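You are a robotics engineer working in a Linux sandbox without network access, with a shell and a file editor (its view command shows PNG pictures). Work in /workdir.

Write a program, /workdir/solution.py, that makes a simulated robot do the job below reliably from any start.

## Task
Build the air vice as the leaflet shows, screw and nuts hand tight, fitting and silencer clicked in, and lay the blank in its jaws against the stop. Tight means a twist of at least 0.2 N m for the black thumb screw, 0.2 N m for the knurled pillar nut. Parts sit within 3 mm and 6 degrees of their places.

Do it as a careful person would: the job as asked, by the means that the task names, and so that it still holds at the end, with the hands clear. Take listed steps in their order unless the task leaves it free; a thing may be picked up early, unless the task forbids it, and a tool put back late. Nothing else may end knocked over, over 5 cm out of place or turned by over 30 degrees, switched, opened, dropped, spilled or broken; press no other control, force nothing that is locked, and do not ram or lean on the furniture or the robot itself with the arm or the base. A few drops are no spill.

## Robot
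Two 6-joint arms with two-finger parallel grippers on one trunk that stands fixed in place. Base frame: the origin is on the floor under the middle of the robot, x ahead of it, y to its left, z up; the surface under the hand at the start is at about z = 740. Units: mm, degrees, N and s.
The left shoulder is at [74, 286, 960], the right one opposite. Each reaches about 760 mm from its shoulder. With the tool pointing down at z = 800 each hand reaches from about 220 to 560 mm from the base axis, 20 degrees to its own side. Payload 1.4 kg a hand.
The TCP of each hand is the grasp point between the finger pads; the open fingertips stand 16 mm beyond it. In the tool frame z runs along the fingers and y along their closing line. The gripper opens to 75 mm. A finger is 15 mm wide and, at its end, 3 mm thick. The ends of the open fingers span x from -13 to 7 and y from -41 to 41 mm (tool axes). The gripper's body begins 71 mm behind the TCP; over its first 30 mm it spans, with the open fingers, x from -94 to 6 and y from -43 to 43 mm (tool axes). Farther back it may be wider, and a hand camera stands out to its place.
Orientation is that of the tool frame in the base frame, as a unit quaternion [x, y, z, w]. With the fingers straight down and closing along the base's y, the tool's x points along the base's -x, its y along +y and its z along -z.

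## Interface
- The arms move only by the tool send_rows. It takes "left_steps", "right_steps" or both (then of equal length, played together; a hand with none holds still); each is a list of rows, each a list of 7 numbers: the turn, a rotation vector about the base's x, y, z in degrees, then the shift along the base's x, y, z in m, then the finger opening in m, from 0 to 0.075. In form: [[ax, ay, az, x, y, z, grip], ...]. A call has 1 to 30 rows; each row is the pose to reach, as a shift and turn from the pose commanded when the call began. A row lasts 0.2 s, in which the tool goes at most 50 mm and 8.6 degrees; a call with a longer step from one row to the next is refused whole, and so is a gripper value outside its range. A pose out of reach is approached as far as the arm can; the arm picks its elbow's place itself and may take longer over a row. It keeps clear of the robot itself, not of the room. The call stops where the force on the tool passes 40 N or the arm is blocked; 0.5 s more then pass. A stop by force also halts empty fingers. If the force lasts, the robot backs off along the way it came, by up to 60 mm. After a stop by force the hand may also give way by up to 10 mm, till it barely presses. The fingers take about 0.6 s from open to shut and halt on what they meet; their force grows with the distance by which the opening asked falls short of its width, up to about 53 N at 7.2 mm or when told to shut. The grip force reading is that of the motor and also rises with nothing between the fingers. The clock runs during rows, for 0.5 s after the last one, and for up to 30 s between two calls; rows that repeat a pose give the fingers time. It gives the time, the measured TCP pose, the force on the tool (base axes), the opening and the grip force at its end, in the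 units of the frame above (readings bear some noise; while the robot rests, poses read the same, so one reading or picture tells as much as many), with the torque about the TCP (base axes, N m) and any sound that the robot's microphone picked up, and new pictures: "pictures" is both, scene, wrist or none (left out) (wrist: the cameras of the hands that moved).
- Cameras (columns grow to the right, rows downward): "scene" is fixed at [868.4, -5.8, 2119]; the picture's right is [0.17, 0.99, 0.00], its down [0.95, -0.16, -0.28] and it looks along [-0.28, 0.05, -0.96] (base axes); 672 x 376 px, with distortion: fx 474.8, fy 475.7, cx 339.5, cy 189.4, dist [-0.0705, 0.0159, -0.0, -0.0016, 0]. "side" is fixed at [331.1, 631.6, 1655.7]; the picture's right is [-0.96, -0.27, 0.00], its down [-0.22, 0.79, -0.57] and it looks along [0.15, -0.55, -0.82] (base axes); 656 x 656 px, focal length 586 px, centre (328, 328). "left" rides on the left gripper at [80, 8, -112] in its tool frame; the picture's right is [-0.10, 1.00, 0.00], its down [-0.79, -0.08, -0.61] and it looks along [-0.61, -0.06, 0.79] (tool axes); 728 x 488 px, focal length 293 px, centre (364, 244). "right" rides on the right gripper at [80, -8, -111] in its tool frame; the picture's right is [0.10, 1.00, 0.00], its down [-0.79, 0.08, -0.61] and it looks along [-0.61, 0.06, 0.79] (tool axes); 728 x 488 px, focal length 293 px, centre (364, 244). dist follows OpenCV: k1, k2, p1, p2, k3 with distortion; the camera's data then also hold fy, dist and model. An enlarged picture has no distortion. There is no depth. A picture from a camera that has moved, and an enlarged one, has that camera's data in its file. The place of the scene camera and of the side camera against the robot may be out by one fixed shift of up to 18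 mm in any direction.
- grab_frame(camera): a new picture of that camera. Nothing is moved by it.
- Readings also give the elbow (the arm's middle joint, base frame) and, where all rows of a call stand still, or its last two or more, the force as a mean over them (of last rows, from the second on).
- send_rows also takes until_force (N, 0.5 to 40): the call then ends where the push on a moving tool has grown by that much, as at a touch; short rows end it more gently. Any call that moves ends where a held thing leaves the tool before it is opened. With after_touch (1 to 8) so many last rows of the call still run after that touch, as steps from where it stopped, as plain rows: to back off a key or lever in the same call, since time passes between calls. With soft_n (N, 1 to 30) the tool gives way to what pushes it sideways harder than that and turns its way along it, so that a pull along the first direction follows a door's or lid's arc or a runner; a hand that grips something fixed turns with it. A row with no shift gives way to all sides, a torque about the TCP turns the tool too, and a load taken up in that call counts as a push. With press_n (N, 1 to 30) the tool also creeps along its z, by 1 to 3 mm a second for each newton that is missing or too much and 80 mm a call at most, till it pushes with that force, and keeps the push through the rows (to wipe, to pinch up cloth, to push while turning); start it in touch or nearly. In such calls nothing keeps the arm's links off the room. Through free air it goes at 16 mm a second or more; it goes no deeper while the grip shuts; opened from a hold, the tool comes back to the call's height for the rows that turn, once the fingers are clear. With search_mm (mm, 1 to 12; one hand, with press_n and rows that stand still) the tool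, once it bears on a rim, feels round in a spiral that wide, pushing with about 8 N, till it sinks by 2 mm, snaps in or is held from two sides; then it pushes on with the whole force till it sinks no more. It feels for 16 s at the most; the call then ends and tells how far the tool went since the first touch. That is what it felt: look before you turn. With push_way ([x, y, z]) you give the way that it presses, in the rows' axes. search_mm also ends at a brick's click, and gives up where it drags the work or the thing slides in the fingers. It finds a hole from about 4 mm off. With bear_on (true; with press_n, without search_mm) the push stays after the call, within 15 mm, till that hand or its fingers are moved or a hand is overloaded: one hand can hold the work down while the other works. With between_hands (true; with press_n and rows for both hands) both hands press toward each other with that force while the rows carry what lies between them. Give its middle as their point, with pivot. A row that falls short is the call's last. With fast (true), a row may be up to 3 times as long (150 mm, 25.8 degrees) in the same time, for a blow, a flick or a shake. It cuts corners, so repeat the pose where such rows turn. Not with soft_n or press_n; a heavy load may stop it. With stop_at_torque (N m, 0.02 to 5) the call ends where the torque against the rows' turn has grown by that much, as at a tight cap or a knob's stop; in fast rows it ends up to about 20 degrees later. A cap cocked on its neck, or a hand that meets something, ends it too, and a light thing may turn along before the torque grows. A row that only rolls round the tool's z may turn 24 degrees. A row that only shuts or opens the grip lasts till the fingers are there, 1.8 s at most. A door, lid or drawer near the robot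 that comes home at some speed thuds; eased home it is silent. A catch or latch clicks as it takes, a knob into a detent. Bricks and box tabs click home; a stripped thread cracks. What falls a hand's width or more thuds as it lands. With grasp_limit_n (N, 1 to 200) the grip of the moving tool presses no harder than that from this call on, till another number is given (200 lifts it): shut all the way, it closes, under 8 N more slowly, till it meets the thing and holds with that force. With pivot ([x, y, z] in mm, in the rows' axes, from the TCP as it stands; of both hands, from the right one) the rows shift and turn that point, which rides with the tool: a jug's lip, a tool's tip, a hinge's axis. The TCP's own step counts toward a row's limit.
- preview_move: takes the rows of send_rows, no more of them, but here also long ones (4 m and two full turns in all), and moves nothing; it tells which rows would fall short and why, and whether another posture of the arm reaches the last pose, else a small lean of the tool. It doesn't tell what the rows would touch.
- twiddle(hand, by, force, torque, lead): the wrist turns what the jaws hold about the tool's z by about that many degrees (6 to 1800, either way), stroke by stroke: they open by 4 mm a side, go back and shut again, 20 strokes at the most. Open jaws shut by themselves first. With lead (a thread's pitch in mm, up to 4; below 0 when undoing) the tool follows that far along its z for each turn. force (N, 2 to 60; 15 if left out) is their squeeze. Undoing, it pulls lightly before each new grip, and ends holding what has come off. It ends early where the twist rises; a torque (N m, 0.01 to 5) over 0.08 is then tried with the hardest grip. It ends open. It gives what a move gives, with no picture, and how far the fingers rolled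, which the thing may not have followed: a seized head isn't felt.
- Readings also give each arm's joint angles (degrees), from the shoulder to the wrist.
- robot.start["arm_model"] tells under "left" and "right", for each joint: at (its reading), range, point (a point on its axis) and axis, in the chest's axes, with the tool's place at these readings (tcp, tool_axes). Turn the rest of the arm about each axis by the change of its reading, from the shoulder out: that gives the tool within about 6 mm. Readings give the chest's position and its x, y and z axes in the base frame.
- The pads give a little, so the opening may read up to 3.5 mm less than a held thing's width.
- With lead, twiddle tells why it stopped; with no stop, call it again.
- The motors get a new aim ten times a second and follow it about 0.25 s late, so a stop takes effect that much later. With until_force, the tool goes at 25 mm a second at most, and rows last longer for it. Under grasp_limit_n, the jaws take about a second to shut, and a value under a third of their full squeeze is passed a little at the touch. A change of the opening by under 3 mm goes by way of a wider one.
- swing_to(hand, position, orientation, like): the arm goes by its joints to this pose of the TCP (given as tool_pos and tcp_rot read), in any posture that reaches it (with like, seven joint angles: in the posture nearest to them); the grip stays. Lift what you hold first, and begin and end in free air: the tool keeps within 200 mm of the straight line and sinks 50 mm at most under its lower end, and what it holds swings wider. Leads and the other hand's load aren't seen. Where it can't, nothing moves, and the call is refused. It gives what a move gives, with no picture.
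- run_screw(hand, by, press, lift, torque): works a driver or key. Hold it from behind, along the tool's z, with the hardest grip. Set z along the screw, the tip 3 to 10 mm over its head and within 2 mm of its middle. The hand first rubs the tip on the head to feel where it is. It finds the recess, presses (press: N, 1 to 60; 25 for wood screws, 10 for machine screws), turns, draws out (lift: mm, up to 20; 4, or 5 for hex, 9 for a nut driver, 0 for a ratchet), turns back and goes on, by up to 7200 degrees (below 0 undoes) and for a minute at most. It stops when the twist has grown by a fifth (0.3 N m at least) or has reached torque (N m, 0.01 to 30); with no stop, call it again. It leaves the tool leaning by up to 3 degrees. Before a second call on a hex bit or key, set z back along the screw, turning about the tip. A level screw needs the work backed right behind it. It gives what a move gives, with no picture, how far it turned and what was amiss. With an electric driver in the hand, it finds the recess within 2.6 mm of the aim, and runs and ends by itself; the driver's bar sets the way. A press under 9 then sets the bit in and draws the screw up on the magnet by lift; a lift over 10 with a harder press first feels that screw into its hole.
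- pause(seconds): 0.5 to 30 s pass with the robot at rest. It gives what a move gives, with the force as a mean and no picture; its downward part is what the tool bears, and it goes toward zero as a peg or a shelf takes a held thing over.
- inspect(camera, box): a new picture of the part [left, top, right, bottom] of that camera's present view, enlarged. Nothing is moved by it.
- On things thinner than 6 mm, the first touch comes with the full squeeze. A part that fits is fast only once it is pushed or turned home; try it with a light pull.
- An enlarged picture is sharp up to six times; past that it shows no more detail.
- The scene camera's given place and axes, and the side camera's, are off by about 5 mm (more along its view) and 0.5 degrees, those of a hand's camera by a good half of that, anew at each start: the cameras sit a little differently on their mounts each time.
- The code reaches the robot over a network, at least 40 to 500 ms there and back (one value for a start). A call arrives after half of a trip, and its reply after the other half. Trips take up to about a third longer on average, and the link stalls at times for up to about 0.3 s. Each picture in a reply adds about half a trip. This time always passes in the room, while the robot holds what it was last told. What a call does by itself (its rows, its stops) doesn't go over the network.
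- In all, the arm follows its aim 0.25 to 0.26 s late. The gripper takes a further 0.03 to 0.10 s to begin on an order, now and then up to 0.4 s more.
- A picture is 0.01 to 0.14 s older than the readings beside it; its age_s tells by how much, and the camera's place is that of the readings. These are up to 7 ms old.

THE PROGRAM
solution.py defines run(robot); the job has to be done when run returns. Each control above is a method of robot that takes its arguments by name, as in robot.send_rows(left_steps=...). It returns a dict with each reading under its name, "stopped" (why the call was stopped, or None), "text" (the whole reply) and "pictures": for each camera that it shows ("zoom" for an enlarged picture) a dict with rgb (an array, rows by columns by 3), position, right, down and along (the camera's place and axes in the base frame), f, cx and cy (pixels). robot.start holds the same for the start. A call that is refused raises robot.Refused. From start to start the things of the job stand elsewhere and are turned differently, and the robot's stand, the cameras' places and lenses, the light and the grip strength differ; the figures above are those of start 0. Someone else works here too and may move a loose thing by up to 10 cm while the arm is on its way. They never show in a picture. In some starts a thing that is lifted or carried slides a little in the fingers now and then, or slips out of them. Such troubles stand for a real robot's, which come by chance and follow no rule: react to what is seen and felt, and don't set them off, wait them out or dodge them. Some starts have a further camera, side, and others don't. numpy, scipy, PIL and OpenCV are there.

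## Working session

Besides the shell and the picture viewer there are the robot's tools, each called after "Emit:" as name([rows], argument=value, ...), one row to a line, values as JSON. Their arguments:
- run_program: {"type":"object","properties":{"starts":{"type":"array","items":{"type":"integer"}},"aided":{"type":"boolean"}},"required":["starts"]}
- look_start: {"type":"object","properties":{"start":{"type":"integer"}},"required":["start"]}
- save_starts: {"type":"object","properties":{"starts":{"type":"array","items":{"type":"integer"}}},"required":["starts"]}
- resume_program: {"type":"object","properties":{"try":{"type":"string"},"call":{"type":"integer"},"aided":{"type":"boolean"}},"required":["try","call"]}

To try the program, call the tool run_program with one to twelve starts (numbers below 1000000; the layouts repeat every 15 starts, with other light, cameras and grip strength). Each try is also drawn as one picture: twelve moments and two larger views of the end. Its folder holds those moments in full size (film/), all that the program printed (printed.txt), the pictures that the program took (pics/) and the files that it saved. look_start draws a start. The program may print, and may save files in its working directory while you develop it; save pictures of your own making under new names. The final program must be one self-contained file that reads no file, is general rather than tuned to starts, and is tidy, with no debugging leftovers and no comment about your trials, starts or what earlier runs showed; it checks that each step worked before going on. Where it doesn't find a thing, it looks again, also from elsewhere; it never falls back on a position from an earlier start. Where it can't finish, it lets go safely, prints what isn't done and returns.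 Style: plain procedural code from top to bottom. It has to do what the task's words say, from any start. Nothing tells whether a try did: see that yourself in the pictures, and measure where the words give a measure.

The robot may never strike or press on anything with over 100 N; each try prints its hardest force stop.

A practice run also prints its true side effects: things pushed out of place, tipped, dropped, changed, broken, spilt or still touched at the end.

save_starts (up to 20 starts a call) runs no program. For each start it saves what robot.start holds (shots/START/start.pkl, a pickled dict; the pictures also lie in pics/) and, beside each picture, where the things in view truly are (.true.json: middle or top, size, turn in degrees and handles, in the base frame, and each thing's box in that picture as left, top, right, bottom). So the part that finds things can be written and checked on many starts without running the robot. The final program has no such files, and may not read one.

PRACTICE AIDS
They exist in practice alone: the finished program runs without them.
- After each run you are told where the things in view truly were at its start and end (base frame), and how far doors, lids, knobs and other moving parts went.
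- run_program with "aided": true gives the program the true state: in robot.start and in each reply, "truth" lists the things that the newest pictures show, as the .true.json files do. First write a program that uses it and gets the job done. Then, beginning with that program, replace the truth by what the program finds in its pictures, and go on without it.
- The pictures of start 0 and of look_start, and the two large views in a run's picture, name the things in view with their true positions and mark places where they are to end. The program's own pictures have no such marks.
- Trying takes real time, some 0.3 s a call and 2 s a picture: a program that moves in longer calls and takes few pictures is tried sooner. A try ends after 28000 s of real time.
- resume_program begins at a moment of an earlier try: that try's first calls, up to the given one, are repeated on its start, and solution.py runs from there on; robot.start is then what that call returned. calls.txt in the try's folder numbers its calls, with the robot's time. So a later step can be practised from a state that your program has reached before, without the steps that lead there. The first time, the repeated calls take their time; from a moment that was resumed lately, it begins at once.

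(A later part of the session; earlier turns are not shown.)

```bash
cd /workdir/dev; cat s8_plan.py
```

```text
# ---------------------------------------------------------------- choosing grasps

NEVER = 1000.0
# Where things can be pinched: point, turn of the closing line from the thing's y, width, cost, room along the face.
PINCHES = dict(
    dowel=[((0, 0, 24), 0, 10, 0, 0)],
    pin=[((0, 0, 50), 0, 10, 0, 0)],
    screw=[((0, 0, 60), 0, 26, 0, 0)],
    nut=[((0, 0, 31), 0, 25, 0, 0), ((0, 0, 12), 0, 15, 3, 0)],
    fitting=[((0, 0, 24), 0, 14, 0, 0)],
    silencer=[((0, 0, 20), 0, 14, 0, 0)],
    fixed=[((-1, 0, 17), 90, 38, 0, 22)],
    slider=[((0, 0, 16), 90, 40, 0, 14), ((0, 0, 20), 0, 50, 0, 12)],
    keeper=[((0, 0, 9), 90, 48, 0, 12), ((0, 8, 9), 90, 48, 0.3, 0), ((0, 0, 9), 0, 36, 0, 17)],
    cylinder=[((0, 0, 35), 90, 60, 0, 16), ((-1, 0, 30), 0, 50, 0, 18)],
    soft=[((5, 0, 28), 0, 56, 0, 0), ((5.8, 19, 33), 90, 11.6, 0.5, 0), ((5.8, -19, 33), 90, 11.6, 0.5, 0)],
    guard=[((0, 0, 28), 0, 51, 0, 10), ((0, 0, 37), 90, 32.8, 1, 20)],
    blank=[((0, 0, 14), 0, 56.4, 0, 22), ((0, 0, 14), 90, 64, 1, 19)],
)
# Each finger's gap to the thing, the hand's margin to everything else, and the cost of having no more.
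CLEARANCES = ((3, 0, 5.0), (4.5, 2, 2.0), (6.5, 5, 0.6), (9, 9, 0.0))


def grasps(kind):
    """The ways to hold a thing: tool pose in its frame, width, cost, and rougher ways that end up much the same."""
    found, thing = [], dict(kind=kind, T=np.eye(4))
    for (point, turn, width, cost, room), flip in itertools.product(PINCHES[kind], (0,) if kind in ROUND else (0, 180)):
        snug, wide, point = hand_points(width + 3, width + 9), hand_points(OPEN, OPEN), np.array(point, float)
        for tilt in range(-180, 180, 5 if kind in ROUND else 10):
            R = rz(turn + flip) @ ry(-tilt) @ DOWN
            G = pose(R, point - R @ PAD)
            if not inside(apply(G, snug), thing, 1.2).any():
                rough = [(shifted(about(rz(skew), point) @ G, rz(turn)[:, 0] * slide), abs(skew) / 6 + abs(slide) / 8)
                         for skew in range(-40, 41, 10) for slide in {-room, 0, room} if kind not in ROUND]
                rough = [(T, extra) for T, extra in rough if extra and not inside(apply(T, wide), thing, 3.5).any()]
                found.append(SimpleNamespace(G=G, width=width, cost=cost, rough=rough))
    return found


def symmetries(kind):
    """The motions that leave a thing as it was."""
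    turns = range(0, 360, 10) if kind in ROUND else (0, 180) if kind in ("slider", "guard", "blank") else (0,)
    flips = (0, 180) if kind in ("dowel", "blank", "keeper") else (0,)
    return np.array([about(ry(flip), SHAPES[kind]["middle"]) @ pose(rz(turn)) for flip in flips for turn in turns])


def clearance_maps(world, thing):
    heights = height_map(world, thing)
    return [widened(heights, margin) + 1 for _, margin, _ in CLEARANCES]


def pose_costs(arm, maps, poses, width, give):
    """How awkward each tool pose is, and its clearance. The hand may stay up to `give` higher than the pose."""
    flat = poses.reshape(-1, 4, 4)
    costs, levels = np.full(len(flat), NEVER), np.zeros(len(flat), int)
    live = np.flatnonzero((flat[:, 2, 2] < -0.3) & (np.linalg.norm(flat[:, :3, 3] - arm.shoulder, axis=1) < 780))
    angles, room = readings_for(arm, flat[live])
    posture = (np.maximum(62 - angles[:, 2], 0) / 14) ** 2 + (np.maximum(12 - room, 0) / 7) ** 2 + 1 + flat[live, 2, 2]
    live, posture = live[room > 0], posture[room > 0]
    for level, (heights, (gap, _, cost)) in enumerate(zip(maps, CLEARANCES)):
        points = hand_points(width, min(width + 2 * gap, OPEN))
        lift = np.concatenate([lift_needed(heights, flat[some], points) for some in np.array_split(live, len(live) // 2000 + 1)])
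        live, posture, lift = live[lift <= give], posture[lift <= give], lift[lift <= give]
        total = posture + cost + 3 * (np.maximum(lift, 0) / give) ** 2
        levels[live[total < costs[live]]] = level
        costs[live] = np.minimum(costs[live], total)
    return costs.reshape(poses.shape[:-2]), levels.reshape(poses.shape[:-2])


def grasp_costs(world, maps, kind, poses, ways, give):
    """The cost of each arm holding the thing at each pose in each way, at its best symmetry."""
    alike = np.array(poses)[:, None] @ symmetries(kind)
    return np.array([np.transpose([pose_costs(arm, maps, alike @ way.G, way.width, give)[0].min(1) + way.cost for way in ways])
                     for arm in world.arms])


def free_spots(world, thing, radius):
    """Places spread over the free table within easy reach."""
    free = footprint(world.table) & (height_map(world, thing) < TABLE + 1)
    room = cv2.distanceTransform(free, cv2.DIST_L2, 5) * CELL - radius
    spots = np.argwhere(room[::5, ::5] > 8) * 5 * CELL + MAP_CORNER
    near, far = np.sort([np.linalg.norm(spots - arm.shoulder[:2], axis=1) for arm in world.arms], axis=0)
    merit = np.minimum(room[cells(spots)], 45) - np.maximum(np.abs(near - 450) - 50, 0) / 3 - np.maximum(far - 520, 0) / 15
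    found = []
    while len(found) < 14 and merit.max(initial=-99) > -40:
        found.append(np.r_[spots[merit.argmax()], TABLE])
        merit[np.linalg.norm(spots - found[-1][:2], axis=1) < 50] = -99
    return found


def site(T, entry=0.0, give=3.0, cost=0.0, final=False, against=(0, 0, 0)):
    """A place for a thing. It meets its seat `entry` above it, and may be let go `give` above it.

    On its way down it is to lean on a face or stop that lies in the direction `against` of the base.
    """
    return SimpleNamespace(T=T, entry=entry, give=give, cost=cost, final=final, against=against)


def stopovers(world, thing, lying):
    """Where the thing can be put down to be taken anew."""
    kind, found = thing["kind"], []
    for i, rest in enumerate(rests(kind)[:None if lying else 1]):
        if kind in ("screw", "pin") and i == 0 or kind in ("pin", "silencer") and lean(rest) > 170:
            continue
        radius = np.linalg.norm(apply(rest, SHAPES[kind]["corners"])[:, :2], axis=1).max()
        rolls = kind in ROUND and abs(rest[2, 2]) < 0.99
        turns = range(0, 360, 20) if rolls or kind not in ROUND else [0]
        found += [site(pose(rz(turn), spot) @ rest, cost=4 * rolls + 2 * (kind in ("dowel", "fitting", "silencer")))
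                  for spot in free_spots(world, thing, radius + 20 * (kind in ROUND)) for turn in turns]
    depth = SINKS.get(kind)
    heights = widened(height_map(world, thing), 14)
    for rack, (x, y, z, radius) in itertools.product(of_kind(world.things, "rack"), RACK_HOLES if depth else []):
        T = pose(p=apply(rack["T"], (x, y, z - depth)))
        if radius > 5 and heights[cells(T[:3, 3])] < TABLE + RACK_TOP + 3:
            found.append(site(T, depth, 4))
    return found


def plan(world, thing, goal):
    """Chooses how to take the thing on its way to goal: a grasp, and the sites that it may go to, with their costs."""
    kind, maps = thing["kind"], clearance_maps(world, thing)
    ways = world.grasps[kind] = world.grasps.get(kind) or grasps(kind)
    direct = 2 * grasp_costs(world, maps, kind, [goal.T], ways, goal.give)[:, 0]
    picks = []
    for (a, arm), (w, way) in itertools.product(enumerate(world.arms), enumerate(ways)):
        holds, extras = zip((way.G, 0), *way.rough)
        poses = (thing["T"] @ symmetries(kind))[:, None] @ np.array(holds)
        for rough, width in ((slice(1), way.width), (slice(1, None), min(way.width + 14, OPEN - 6))):
            costs, levels = pose_costs(arm, maps, poses[:, rough], width, 4.0)
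            costs = costs + extras[rough] + way.cost
            if costs.min(initial=NEVER) < NEVER:
                i = np.unravel_index(costs.argmin(), costs.shape)
                picks.append(SimpleNamespace(arm=arm, T=poses[:, rough][i], G=way.G, width=way.width, rough=bool(rough.start), cost=costs[i],
                                             opening=min(width + 2 * CLEARANCES[levels[i]][0], OPEN), index=(a, w)))
    onward, sites = np.full_like(direct, NEVER), []

    def total(pick):
        return pick.cost + min(onward[pick.index], NEVER if pick.rough else direct[pick.index])

    for lying, enough in ((False, direct.min() + 5), (True, direct.min() + 30)):
        if picks and min(map(total, picks)) > enough:
            sites = stopovers(world, thing, lying)
            if sites:
                costs = grasp_costs(world, maps, kind, [s.T for s in sites], ways, 4.0)
                fees = np.array([s.cost + 4 for s in sites])
                for _ in range(5):
                    values = fees + (costs + np.minimum(direct, onward)[:, None]).min((0, 2))
                    onward = (costs + values[:, None]).min(1)
                for s, value in zip(sites, values):
                    s.cost = value
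    if min(map(total, picks), default=NEVER) >= NEVER:
        return SimpleNamespace(thing=thing, total=NEVER)
    best = min(picks, key=total)
    trace("plan", kind, best.arm.name, "rough" * best.rough, "pick", best.cost, "direct", direct[best.index], direct.min(), "via", onward[best.index], "tilt", 180 - lean(best.T), "J3", readings_for(best.arm, best.T)[0][2])
    return SimpleNamespace(**vars(best), thing=thing, total=total(best), sites=sites + [goal] * (not best.rough))


def seat(x, y, z, turn=0, **how):
    return site(pose(rz(turn), (x, y, z)), final=True, **how)


# The leaflet's steps, with each part's place on the base.
STEPS = [
    ("dowel", seat(-116, 26, DECK - 13.6, entry=13.6, give=8)),
    ("dowel", seat(-116, -26, DECK - 13.6, entry=13.6, give=8)),
    ("fixed", seat(-111, 0, DECK, entry=16.4)),
    ("screw", seat(-116, 0, DECK - 2.5, entry=34.5)),
    ("slider", seat(2.8, 0, DECK, entry=6.1)),
    ("keeper", seat(13.1, 45, RAIL, entry=23.3)),
    ("keeper", seat(13.1, -45, RAIL, 180, entry=23.3)),
    ("cylinder", seat(92.2, 0, DECK, entry=23.4)),
    *[("nut", seat(x, y, RAIL + 17.5, entry=5.8)) for y in (52, -52) for x in (13.1, 92.2)],
    ("soft", seat(-92, 0, DECK, entry=21.5, give=14, against=(-1, 0, 0))),
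    ("soft", seat(-17.2, 0, DECK, 180, entry=21.5, give=14, against=(1, 0, 0))),
    ("guard", seat(42.5, 0, DECK, entry=16, give=15)),
    ("silencer", seat(74.2, 0, DECK + 34, entry=8, give=1)),
    ("fitting", seat(110.2, 0, DECK + 34, entry=8, give=1)),
    ("pin", seat(-54.7, 37.6, DECK - 13.6, entry=13.6)),
    ("blank", seat(-54.6, 0.6, DECK + 35, 90, entry=5, against=(0, 1, 0))),
]
```

```bash
cd /workdir/dev; cat s9_work.py
```

```text
# ---------------------------------------------------------------- taking and putting

WEIGHTS = dict(fixed=2.0, slider=1.5, cylinder=3.0, blank=2.0, keeper=1.0, soft=0.6, screw=0.4, nut=0.4)  # N
CLICKING, THREADED = ("silencer", "fitting"), ("screw", "nut")


def forget(world, thing):
    world.things[:] = [other for other in world.things if other is not thing]


def set_grip(world, arm, *openings):
    drive(world, arm, [joint_angles(arm, arm.sent)[0]] * len(openings), np.array(openings, float))


def look_closely(world, arm, thing):
    """Corrects a resting thing's pose by the hand camera, and gives the correction."""
    view = hand_view(world, arm, around(thing, 15))
    loose = 0.3 if lean(thing["T"]) < 1 else 5
    result = search([thing], [view], solids(world, thing), spread((3, 3, 0.7), (loose, loose, 2)), middle(thing), 8)
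    trace("closely", thing["kind"], result["support"], result["count"], pose_twist(result["X"], middle(thing)) * DEG)
    trace_view("closely", view, moved([thing], result["X"]), solids(world, thing))
    thing["suspect"] = True
    if result["support"] < 0.5:
        raise Trouble("the %s is not where it was" % thing["kind"])
    thing["T"] = result["X"] @ thing["T"]
    return result["X"]


def pick_up(world, pick):
    arm, thing, points = pick.arm, pick.thing, hand_points(pick.width, pick.opening)
    use(world, arm)
    height = np.clip(lift_needed(widened(height_map(world), 12), pick.T, points[points[:, 2] > 10]), 5, 35) + 12
    travel(world, arm, shifted(pick.T, (height + 20) * UP), OPEN)
    goal = look_closely(world, arm, thing) @ pick.T
    goal = shifted(goal, UP * np.clip(lift_needed(height_map(world, thing) + 1.5, goal, points), 0, 4))
    down = [readings_for(arm, shifted(goal, UP * z))[0] for z in np.arange(height, 12, -7)]
    alight(world, arm, goal, [*straight(arm, shifted(goal, UP * height), 20), *down], pick.opening, free=False)
    if (hand(arm) - goal)[2, 3] > 5:
        raise Trouble("the fingers have landed on something beside the %s" % thing["kind"])
    set_grip(world, arm, pick.width + 1, 0, 0)
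    trace("gripped", arm.opening, pose_twist(inv(goal) @ hand(arm), PAD) * DEG)
    if arm.opening < pick.width - 4:
        set_grip(world, arm, pick.opening)
        raise Trouble("the fingers missed the %s" % thing["kind"])
    forget(world, thing)
    arm.held, thing["in_hand"] = thing, inv(hand(arm)) @ thing["T"]
    thing["in_hand"][1, 3] = (inv(goal) @ thing["T"])[1, 3]
    if pick.rough:
        square = nearest_alike(thing["kind"], inv(pick.G), thing["in_hand"]) @ inv(thing["in_hand"])
        thing["in_hand"] = about(square[:3, :3], PAD) @ thing["in_hand"]
    arm.load = np.r_[UP * WEIGHTS.get(thing["kind"], 0.2), 0, 0, 0]
    glide(world, arm, shifted(hand(arm), 20 * UP), 7)


def sight_held(world, arm, target):
    """Measures how the held thing sits in the hand, and both against the vice if it is to go there."""
    thing, others = arm.held, solids(world, arm.held)
    views = [hand_view(world, arm, np.vstack([around(thing, 8), apply(target.T, UP * target.entry)]))]
    if target.final:
        before = world.base["T"]
        views.append(find_vice(world, arm, views[0]))
        target.T = world.base["T"] @ inv(before) @ target.T
        others = solids(world, thing)
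    elif target.entry:
        rack = of_kind(world.things, "rack")
        result = search(rack, [hand_view(world, arm), views[0]], solids(world, *rack), spread((3, 3, 1), (0.3, 0.3, 0.7)), target.T[:3, 3], 6)
        trace("rack", result["support"], result["count"], pose_twist(result["X"], target.T[:3, 3]) * DEG)
        if result["support"] > 0.5:
            arm.local = inv(result["X"]) @ arm.local
            views[0]["T"], others = hand(arm) @ arm.camera, solids(world, thing)
    T = hand(arm)
    for mm, degrees, tries in (((2.5, 0.8, 2.5), (1.5, 4, 1.5), 12), ((5, 3, 5), (10, 18, 20), 150)):
        result = search([thing], views, others, spread(mm, degrees, T[:3, :3]), apply(T, PAD), tries)
        trace("held", thing["kind"], result["support"], result["count"], pose_twist(inv(T) @ result["X"] @ T, PAD) * DEG)
        for view in views:
            trace_view("held", view, moved([thing], result["X"]) + vice(world), hand_shapes(arm))
        if result["support"] > (0.62 if tries < 100 else 0.45):
            thing["T"] = result["X"] @ thing["T"]
            thing.update(in_hand=inv(T) @ thing["T"], suspect=False)
            return
    raise Trouble("the %s is not to be seen in the hand" % thing["kind"])


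def hand_for(arm, T):
    """The tool pose that puts the held thing at T."""
    return T @ inv(arm.held["in_hand"])


def nearest_alike(kind, T, near):
    """Of the poses that look like T, the one nearest to another."""
    if kind in ROUND:
        T = min((T @ S for S in symmetries(kind)[::36]), key=lambda A: -A[:3, 2] @ near[:3, 2])
        return pose(turn_onto(near[:3, 2], T[:3, 2]) @ near[:3, :3], T[:3, 3])
    return max(T @ symmetries(kind), key=lambda A: np.trace(A[:3, :3].T @ near[:3, :3]))


def choose_site(world, arm, sites, width):
    """The best site for the held thing, turned to the best of its symmetries."""
    kind, maps, best = arm.held["kind"], clearance_maps(world, None), None
    for final in (True, False):
        some = [s for s in sites if s.final == final]
        if some:
            alike = np.array([s.T for s in some])[:, None] @ symmetries(kind)
            costs, levels = pose_costs(arm, maps, hand_for(arm, alike), width, some[0].give + 2)
            costs = costs * (1 + final) + [[s.cost] for s in some]
            i = np.unravel_index(costs.argmin(), costs.shape)
            if best is None or costs[i] < best.cost:
                best = SimpleNamespace(**dict(vars(some[i[0]]), T=alike[i], cost=costs[i], gap=CLEARANCES[levels[i]][0]))
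    trace("site", best.final, best.cost, best.T[:3, 3].round(), "gap", best.gap)
    return best


def height_over(arm, goal):
    """How far the tool truly is above goal."""
    return (hand(arm) - goal)[2, 3] + FLEX * max(arm.force[2] + arm.load[2], 0)


def bear_down(world, arm, goal, push, rock=0.0):
    """Goes down toward goal with a push (N), rocking the held thing by some degrees."""
    drop, foot = (hand(arm) - goal)[2, 3], apply(goal, arm.held["in_hand"][:3, 3] if arm.held else PAD)
    shares = np.linspace(0, 1, 13 if rock else int(abs(drop) / 4) + 3)[1:]
    swings = np.radians(rock) * np.sin(np.pi * shares) * np.array([np.cos(12 * shares), np.sin(12 * shares), 0 * shares])
    poses = [shifted(about(rot(swing), foot) @ goal, UP * drop * (1 - share) ** 2) for share, swing in zip(shares, swings.T)]
    path = readings_for(arm, np.array(poses))[0]
    end = at_rest(arm, path[-1]) + strain(arm, path[-1], np.r_[-push * UP, 0, 0, 0])
    drive(world, arm, along(arm, path, push) + [end])
    trace("  bear", push, rock, (hand(arm) - goal)[:3, 3].round(1), arm.force)


def lower(world, arm, goal, entry):
    """Lowers the held thing from the mouth of its seat, `entry` above goal. Gives how far above goal it ends."""
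    height, stalls = height_over(arm, goal), 0
    while height > 1 and not world.clicked and stalls < (1 if height > entry - 1 else 3):
        stride = 5 if height > entry - 3 or stalls else 14
        bear_down(world, arm, shifted(goal, UP * max(height - stride, -1)), 1 + 2 * stalls, 1.5 * stalls)
        before, height = height, height_over(arm, goal)
        stalls = 0 if height < before - 2 else stalls + 1
        trace("  height", height, "of", entry)
    return height


def let_go(world, arm, opening):
    """Takes the strain off the held thing, opens the fingers and draws the hand up."""
    thing, T = arm.held, hand(arm)
    T = shifted(T, UP * height_over(arm, T))
    angles = readings_for(arm, T)[0]
    laden = at_rest(arm, angles)
    arm.held, arm.load, thing["T"] = None, np.zeros(6), T @ thing["in_hand"]
    world.things.append(thing)
    drive(world, arm, [laden] + [at_rest(arm, angles)] * 3, np.array([0, 0, opening, opening]))
    glide(world, arm, shifted(T, UP * 40), 9)


def put_down(world, arm, target, width):
    """Sets the held thing in its site, feeling for it in a widening spiral, and lets go."""
    thing, opening = arm.held, min(width + 2 * target.gap, OPEN)
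    against, clicks = world.base["T"][:3, :3] @ target.against, target.final and thing["kind"] in CLICKING
    drift, world.clicked = np.zeros(3), False
    for attempt in range(20):
        hover = shifted(hand_for(arm, target.T), UP * (target.entry + 10) - against * 6)
        if attempt == 0:
            travel(world, arm, hover)
        elif attempt % 4 == 0:
            alight(world, arm, hover, straight(arm, shifted(hover, against * 6), 8))
        if attempt % 4 == 0:
            sight_held(world, arm, target)
            target.T = nearest_alike(thing["kind"], target.T, thing["T"])
        goal = hand_for(arm, target.T)
        early = 0 if clicks else max(lift_needed(widened(height_map(world), 2) + 1.5, goal, hand_points(width, opening)), 0)
        goal = shifted(goal, rz(137.5 * attempt)[:, 0] * 0.45 * np.sqrt(attempt) + UP * early + against * 1.5)
        entry = max(target.entry - early, 0)
        out = straight(arm, shifted(goal, UP * entry), 8) if height_over(arm, goal) < entry - 4 else ()
        alight(world, arm, shifted(goal, UP * (entry - 2) - drift), out, free=False, start=UP * 10 - against * 4)
        drift += 0.4 * ((np.diag([1, 1, 0]) - np.outer(against, against)) @ (hand(arm) - goal)[:3, 3]).clip(-2, 2)
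        trace("peck", attempt, (inv(world.base["T"]) @ (hand(arm) @ thing["in_hand"] - target.T))[:3, 3].round(1), "early", early)
        if entry < 3 or lower(world, arm, goal, entry) < min(3.5, entry - 2.5) or world.clicked:
            break
    else:
        raise Trouble("the %s does not go into its place" % thing["kind"])
    for push in (4, 8, 12) if clicks else ():
        if not world.clicked:
            bear_down(world, arm, goal, push, 1)
    let_go(world, arm, opening)
    thing["T"] = target.T


def drag(world, thing):
    """Draws a thing that can't be pinched where it lies to a better place, by pressing on its top."""
    kind, maps, corners = thing["kind"], clearance_maps(world, thing), apply(thing["T"], SHAPES[thing["kind"]]["corners"])
    blocked = (maps[3] > corners[:, 2].min() + 4) | (footprint(world.table) == 0)
    moves = [rz(way)[:, 0] * length for way in range(0, 360, 20) for length in (15, 35, 60, 90)]
    moves = [move for move in moves if not (blocked & footprint(np.vstack([corners + unit(move) * 8, corners + move]))).any()]
    top = np.r_[middle(thing)[:2], corners[:, 2].max()]
    ends = [shifted(about(rz(skew), top) @ thing["T"], move) for move in moves for skew in (0, -20, 20, 40)]
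    later = grasp_costs(world, maps, kind, ends, world.grasps[kind], 4.0).min((0, 2)).reshape(-1, 4) + (0, 4, 4, 8)
    merits = [min(*costs, 25) + min(np.linalg.norm(top + move - arm.shoulder) for arm in world.arms) / 15 + np.linalg.norm(move) / 20
              for costs, move in zip(later, moves)]
    choices = []
    for i, arm in itertools.product(np.argsort(merits)[:10], world.arms):
        bearing = np.degrees(np.arctan2(*(top - arm.shoulder)[1::-1]))
        turns = [rz(bearing + turn) @ ry(-tilt) @ DOWN @ rz(roll)
                 for turn in (-30, 0, 30) for tilt in range(20, 71, 10) for roll in range(-100, 101, 25)]
        poses = np.array([pose(R, top - R @ (0, 0, 15) + UP * (np.abs(R[2, :2]) @ (6, 2.7))) for R in turns])
        costs = np.max([pose_costs(arm, maps, pose(p=moves[i] * share) @ poses, 0, 1.0)[0] for share in np.linspace(0, 1, 5)], 0)
        costs += 4 * poses[:, 2, 2]
        choices.append((costs.min() + merits[i], arm, poses[costs.argmin()], moves[i]))
    cost, arm, T, move = min(choices, key=lambda choice: choice[0])
    trace("drag", kind, arm.name, cost, move, readings_for(arm, T))
    if cost > NEVER / 2:
        raise Trouble("the %s is out of reach" % kind)
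    use(world, arm)
    travel(world, arm, shifted(T, UP * 20), 0)
    T = look_closely(world, arm, thing) @ T
    alight(world, arm, shifted(T, -UP), free=False)
    path = straight(arm, shifted(T, move), 6)
    drive(world, arm, along(arm, [arm.angles, *path, path[-1]], 5))
    trace("dragged", (hand(arm) - T)[:3, 3], arm.force)
    drive(world, arm, [at_rest(arm, arm.angles)])
    glide(world, arm, shifted(hand(arm), UP * 30), 8)


# ---------------------------------------------------------------- screwing

THREAD, PITCH = 7.5, 1.25
TIGHT = 0.3  # N m


def best_stroke(world, thing):
    """The arm, the tool poses and the opening of the longest easy stroke about the thing's head, clockwise."""
    point, _, width, _, _ = PINCHES[thing["kind"]][0]
    maps, head, best = clearance_maps(world, thing), apply(thing["T"], point), None
    body = np.array([point for point in hand_points(width, width + 18) if point[2] < -40])
    for arm, tilt in itertools.product(world.arms, range(0, 56, 5)):
        bearing = np.degrees(np.arctan2(*(head - arm.shoulder)[1::-1]))
        turns = [rz(bearing + turn) @ ry(-tilt) @ DOWN for turn in range(110, -111, -5)]
        poses = np.array([pose(R, head - R @ PAD * 0.6) for R in turns])
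        costs, levels = pose_costs(arm, maps, poses, width, 2.0)
        costs += np.maximum(lift_needed(maps[-1], poses, body) + 10, 0) / 2
        for limit in (1.5, 3, 6, 15):
            for first, last in np.flatnonzero(np.diff(np.r_[0, costs < limit, 0])).reshape(-1, 2):
                merit = (last - first - 1) / (limit + 4) / (1 + tilt / 60)
                if best is None or merit > best[0]:
                    best = merit, arm, poses[first:last], width + 2 * CLEARANCES[levels[first:last].min()][0]
    return best[1:]


def tighten(world, thing, seated):
    """Runs a screw or nut down its thread to the height `seated` with a light grip, and twists it tight with a firm one."""
    width, left = PINCHES[thing["kind"]][0][2], np.clip(thing["T"][2, 3] - seated, 0, THREAD)
    thing["T"] = pose(p=(*thing["T"][:2, 3], seated))
    arm, poses, opening = best_stroke(world, thing)
    trace("stroke", arm.name, len(poses) * 5 - 5, "tilt", 180 - lean(poses[0]), opening, left)
    use(world, arm)
    at, last = len(poses) // 2, len(poses) - 1
    travel(world, arm, shifted(poses[at], UP * 35), opening)
    before = thing["T"]
    find_vice(world, arm)
    poses = thing["T"] @ inv(before) @ poses
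    descend(world, arm, shifted(poses[at], UP * left))

    def swing(first, last, stride):
        angles = readings_for(arm, pose(p=UP * max(left, 0)) @ poses)[0]
        steps = first + eased(abs(last - first) / stride)[1:] * (last - first)
        return list(np.transpose([np.interp(steps, range(len(poses)), joint) for joint in angles.T]))

    tight, astray, advance = False, False, PITCH * 5 * last / 360
    while not tight and not astray and left > -THREAD:
        back, forth = swing(at, 0, 3.2), swing(0, last, 3.2)
        if left > advance:
            drive(world, arm, along(arm, back + forth), np.r_[[opening] * len(back), [width - 2.5] * len(forth)])
        else:
            drive(world, arm, along(arm, back + back[-1:]), np.r_[[opening] * len(back), 0])
            tight = drive(world, arm, along(arm, swing(0, last, 1.2)), stop_at_torque=TIGHT)
        at = np.linalg.norm(poses[:, :3, 1] - hand(arm)[:3, 1], axis=1).argmin()
        astray = np.linalg.norm((hand(arm) - poses[at])[:2, 3]) > 7
        left = left - advance if arm.moment[2] < 0.3 else min(left - advance, 0)
        thing["T"][2, 3] = seated + max(left, 0)
        trace("  turned" if left > 0 else "tight?", tight, at, left, arm.opening, (hand(arm) - poses[at])[:3, 3].round(1), arm.moment[2], arm.force)
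    drive(world, arm, [at_rest(arm, arm.angles)] * 3, np.array([0, opening, opening]))
    glide(world, arm, shifted(hand(arm), UP * 40), 9)
    if astray or not tight:
        raise Trouble("the %s does not come tight" % thing["kind"])
    return arm


# ---------------------------------------------------------------- the job

NAMES = dict(dowel="dowel", fixed="fixed jaw", screw="thumb screw", slider="sliding jaw", keeper="keeper strip",
             cylinder="air cylinder", nut="pillar nut", soft="soft jaw", guard="rod guard", silencer="silencer",
             fitting="fitting", pin="stop pin", blank="blank")
# How far the parts that nothing centres may be from their places, along the base's axes.
PLAY = dict(slider=(1.0, 1.6), guard=(2.0, 1.8), blank=(2.0, 1.5))


def find_group(world, group):
    """Finds the vice or the rack anew in the view from above. Tells whether it is found."""
    for mm, turn in [(4, 0)] + [(45, turn) for turn in sorted(range(-60, 61, 2), key=abs)]:
        centre, prior = middle(group[0]), spread((mm, mm, 0.01), (0.01, 0.01, 1))
        result = search(moved(group, about(rz(turn), centre)), [world.top], solids(world, *group), prior, centre, 4)
        if result["support"] > 0.55:
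            trace("group", group[0]["kind"], result["support"], turn, pose_twist(result["X"], centre) * DEG)
            for thing in group:
                thing["T"] = result["X"] @ about(rz(turn), centre) @ thing["T"]
            return True
    return False


def look_again(world):
    """Clears the arms away and finds the vice, the rack and the loose things anew."""
    for arm in world.arms:
        park(world, arm)
    world.top = overview(world, "scene", world.area, 4)
    if not find_group(world, vice(world)):
        raise Trouble("the vice is not to be found")
    for rack in of_kind(world.things, "rack"):
        find_group(world, [rack])
    for thing in [thing for thing in world.things if thing["kind"] in KINDS and not thing.get("home")]:
        result = fit([thing], [world.top], solids(world, thing), spread((2, 2, 0.3), (0.3, 0.3, 2)), middle(thing), 4)
        if result["support"] > 0.65:
            thing["T"] = result["X"] @ thing["T"]
        else:
            trace("gone", thing["kind"], result["support"], middle(thing).round())
            forget(world, thing)
    find_parts(world)
    trace_view("again", world.top, world.things)
    for thing in [thing for thing in world.things if thing.get("suspect")]:
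        forget(world, thing)
        if not examine(world, middle(thing), missing(world)):
            world.ghosts.append(thing)
            find_parts(world)
    seek(world)


def sits_home(world, arms, thing, place, high=1.5):
    """Looks whether the thing sits at that place of the base, `high` above it at most, and notes where it is.

    It looks from where the given arms are, and from two other sides before it says no.
    """
    allowed, thing["home"], seen = np.array(PLAY.get(thing["kind"], (1.6, 1.6))), False, False
    for arm in itertools.chain(arms, viewpoints(world, middle(thing))):
        views = [hand_view(world, arm, around(thing, 15))]
        views.append(find_vice(world, arm, views[0]))
        base = world.base["T"]
        due = dict(thing, T=nearest_alike(thing["kind"], base @ place, thing["T"]))
        for mm, degrees, tries in ((np.r_[allowed * 0.6, 3], 1.5, 6), ((4, 4, 12), 8, 80)):
            result = search([due], views, solids(world, thing), spread(mm, degrees, base[:3, :3]), middle(due), tries)
            off = pose_twist(inv(base) @ result["X"] @ base, apply(inv(base), middle(due)))
            turned = np.degrees(np.linalg.norm(off[3:5] if thing["kind"] in ROUND else off[3:]))
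            trace("HOME?", thing["kind"], result["support"], result["count"], off * DEG)
            trace_view("home", views[0], moved([due], result["X"]), solids(world, thing))
            if result["support"] > 0.58:
                thing["T"], seen = result["X"] @ due["T"], True
                if (np.abs(off[:2]) < allowed).all() and off[2] < high and turned < 4.5:
                    thing.update(home=True, doubt=0.4, suspect=False)
                    return True
                break
    if not seen:
        forget(world, thing)
        raise Trouble("the %s is not to be seen at its place" % thing["kind"])
    return False


def free_hands(world):
    """Puts what the hands still hold on the table."""
    for arm in world.arms:
        if arm.held and arm.opening < 3:
            arm.held, arm.load = None, np.zeros(6)
        if arm.held:
            target = choose_site(world, arm, stopovers(world, arm.held, True), arm.opening)
            try:
                put_down(world, arm, target, arm.opening)
            except Trouble:
                if arm.held:
                    bear_down(world, arm, shifted(hand_for(arm, target.T), UP * target.entry), 1)
                    let_go(world, arm, OPEN)


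def bring(world, kind, place, things):
    """Takes one of these parts to its place, by way of others where need be. Gives the arm and the part."""
    for _ in range(8):
        goal = SimpleNamespace(**dict(vars(place), T=world.base["T"] @ place.T))
        pick = min((plan(world, thing, goal) for thing in things), key=lambda pick: pick.total)
        if pick.total >= NEVER:
            drag(world, pick.thing)
            raise Trouble("the %s had to be drawn nearer" % kind)
        pick_up(world, pick)
        target = choose_site(world, pick.arm, pick.sites, pick.width)
        put_down(world, pick.arm, target, pick.width)
        if target.final:
            return pick.arm, pick.thing
        things = [pick.thing]
    raise Trouble("no way is found to take the %s to its place" % kind)


def set_part(world, kind, place):
    """Gets a part of that kind to sit at its place, unless one already does, and gives it."""
    due = dict(kind=kind, T=world.base["T"] @ place.T)
    there = [thing for thing in of_kind(world.things, kind) if np.linalg.norm((middle(thing) - middle(due))[:2]) < 20]
    if not there and kind in missing(world) and all(thing.get("home") for thing in of_kind(world.things, kind)):
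        there = [due]
        world.things.append(due)
    arms, loose = [], [thing for thing in of_kind(world.things, kind) if not thing.get("home")]
    for _ in range(4):
        for thing in there:
            if thing.get("home") or sits_home(world, arms, thing, place.T) and (thing.get("clicked") or kind not in CLICKING):
                return thing
            thing["home"] = False
        arm, thing = bring(world, kind, place, there or loose)
        arms, there, thing["clicked"] = [arm], [thing], world.clicked
    raise Trouble("the %s does not sit right" % kind)


def fit_part(world, kind, place):
    """Does one step of the leaflet, going on from a new look where something goes wrong. Tells whether it is done."""
    seated = shifted(place.T, -UP * THREAD)
    for attempt in range(9):
        try:
            if attempt:
                free_hands(world)
                look_again(world)
            thing = set_part(world, kind, place)
            if kind in THREADED:
                arm = tighten(world, thing, TABLE + seated[2, 3])
                if not sits_home(world, [arm], thing, seated, THREAD + 1.5) or thing["T"][2, 3] > TABLE + seated[2, 3] + 1.5:
                    raise Trouble("the %s is not down on its seat" % kind)
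            trace("DONE", kind)
            return True
        except Trouble as trouble:
            trace("TROUBLE", trouble)
            print("While fitting the %s: %s." % (NAMES[kind], trouble))
    return False


def run(robot):
    world = SimpleNamespace(robot=robot, arms=[make_arm("left", 1), make_arm("right", -1)], things=[], ghosts=[],
                            cameras={}, grasps={}, clicked=False)
    steps = list(STEPS)
    try:
        wake(world)
        while steps and fit_part(world, *steps[0]):
            del steps[0]
    except (Trouble, robot.Refused) as trouble:
        print("Stopped: %s." % trouble)
    try:
        free_hands(world)
        for arm in world.arms:
            park(world, arm)
    except (Trouble, robot.Refused) as trouble:
        print("The hands are not clear: %s." % trouble)
    print("Not done: " + ", ".join(NAMES[kind] for kind, _ in steps) if steps else "The vice is built and the blank is in its jaws.")
```

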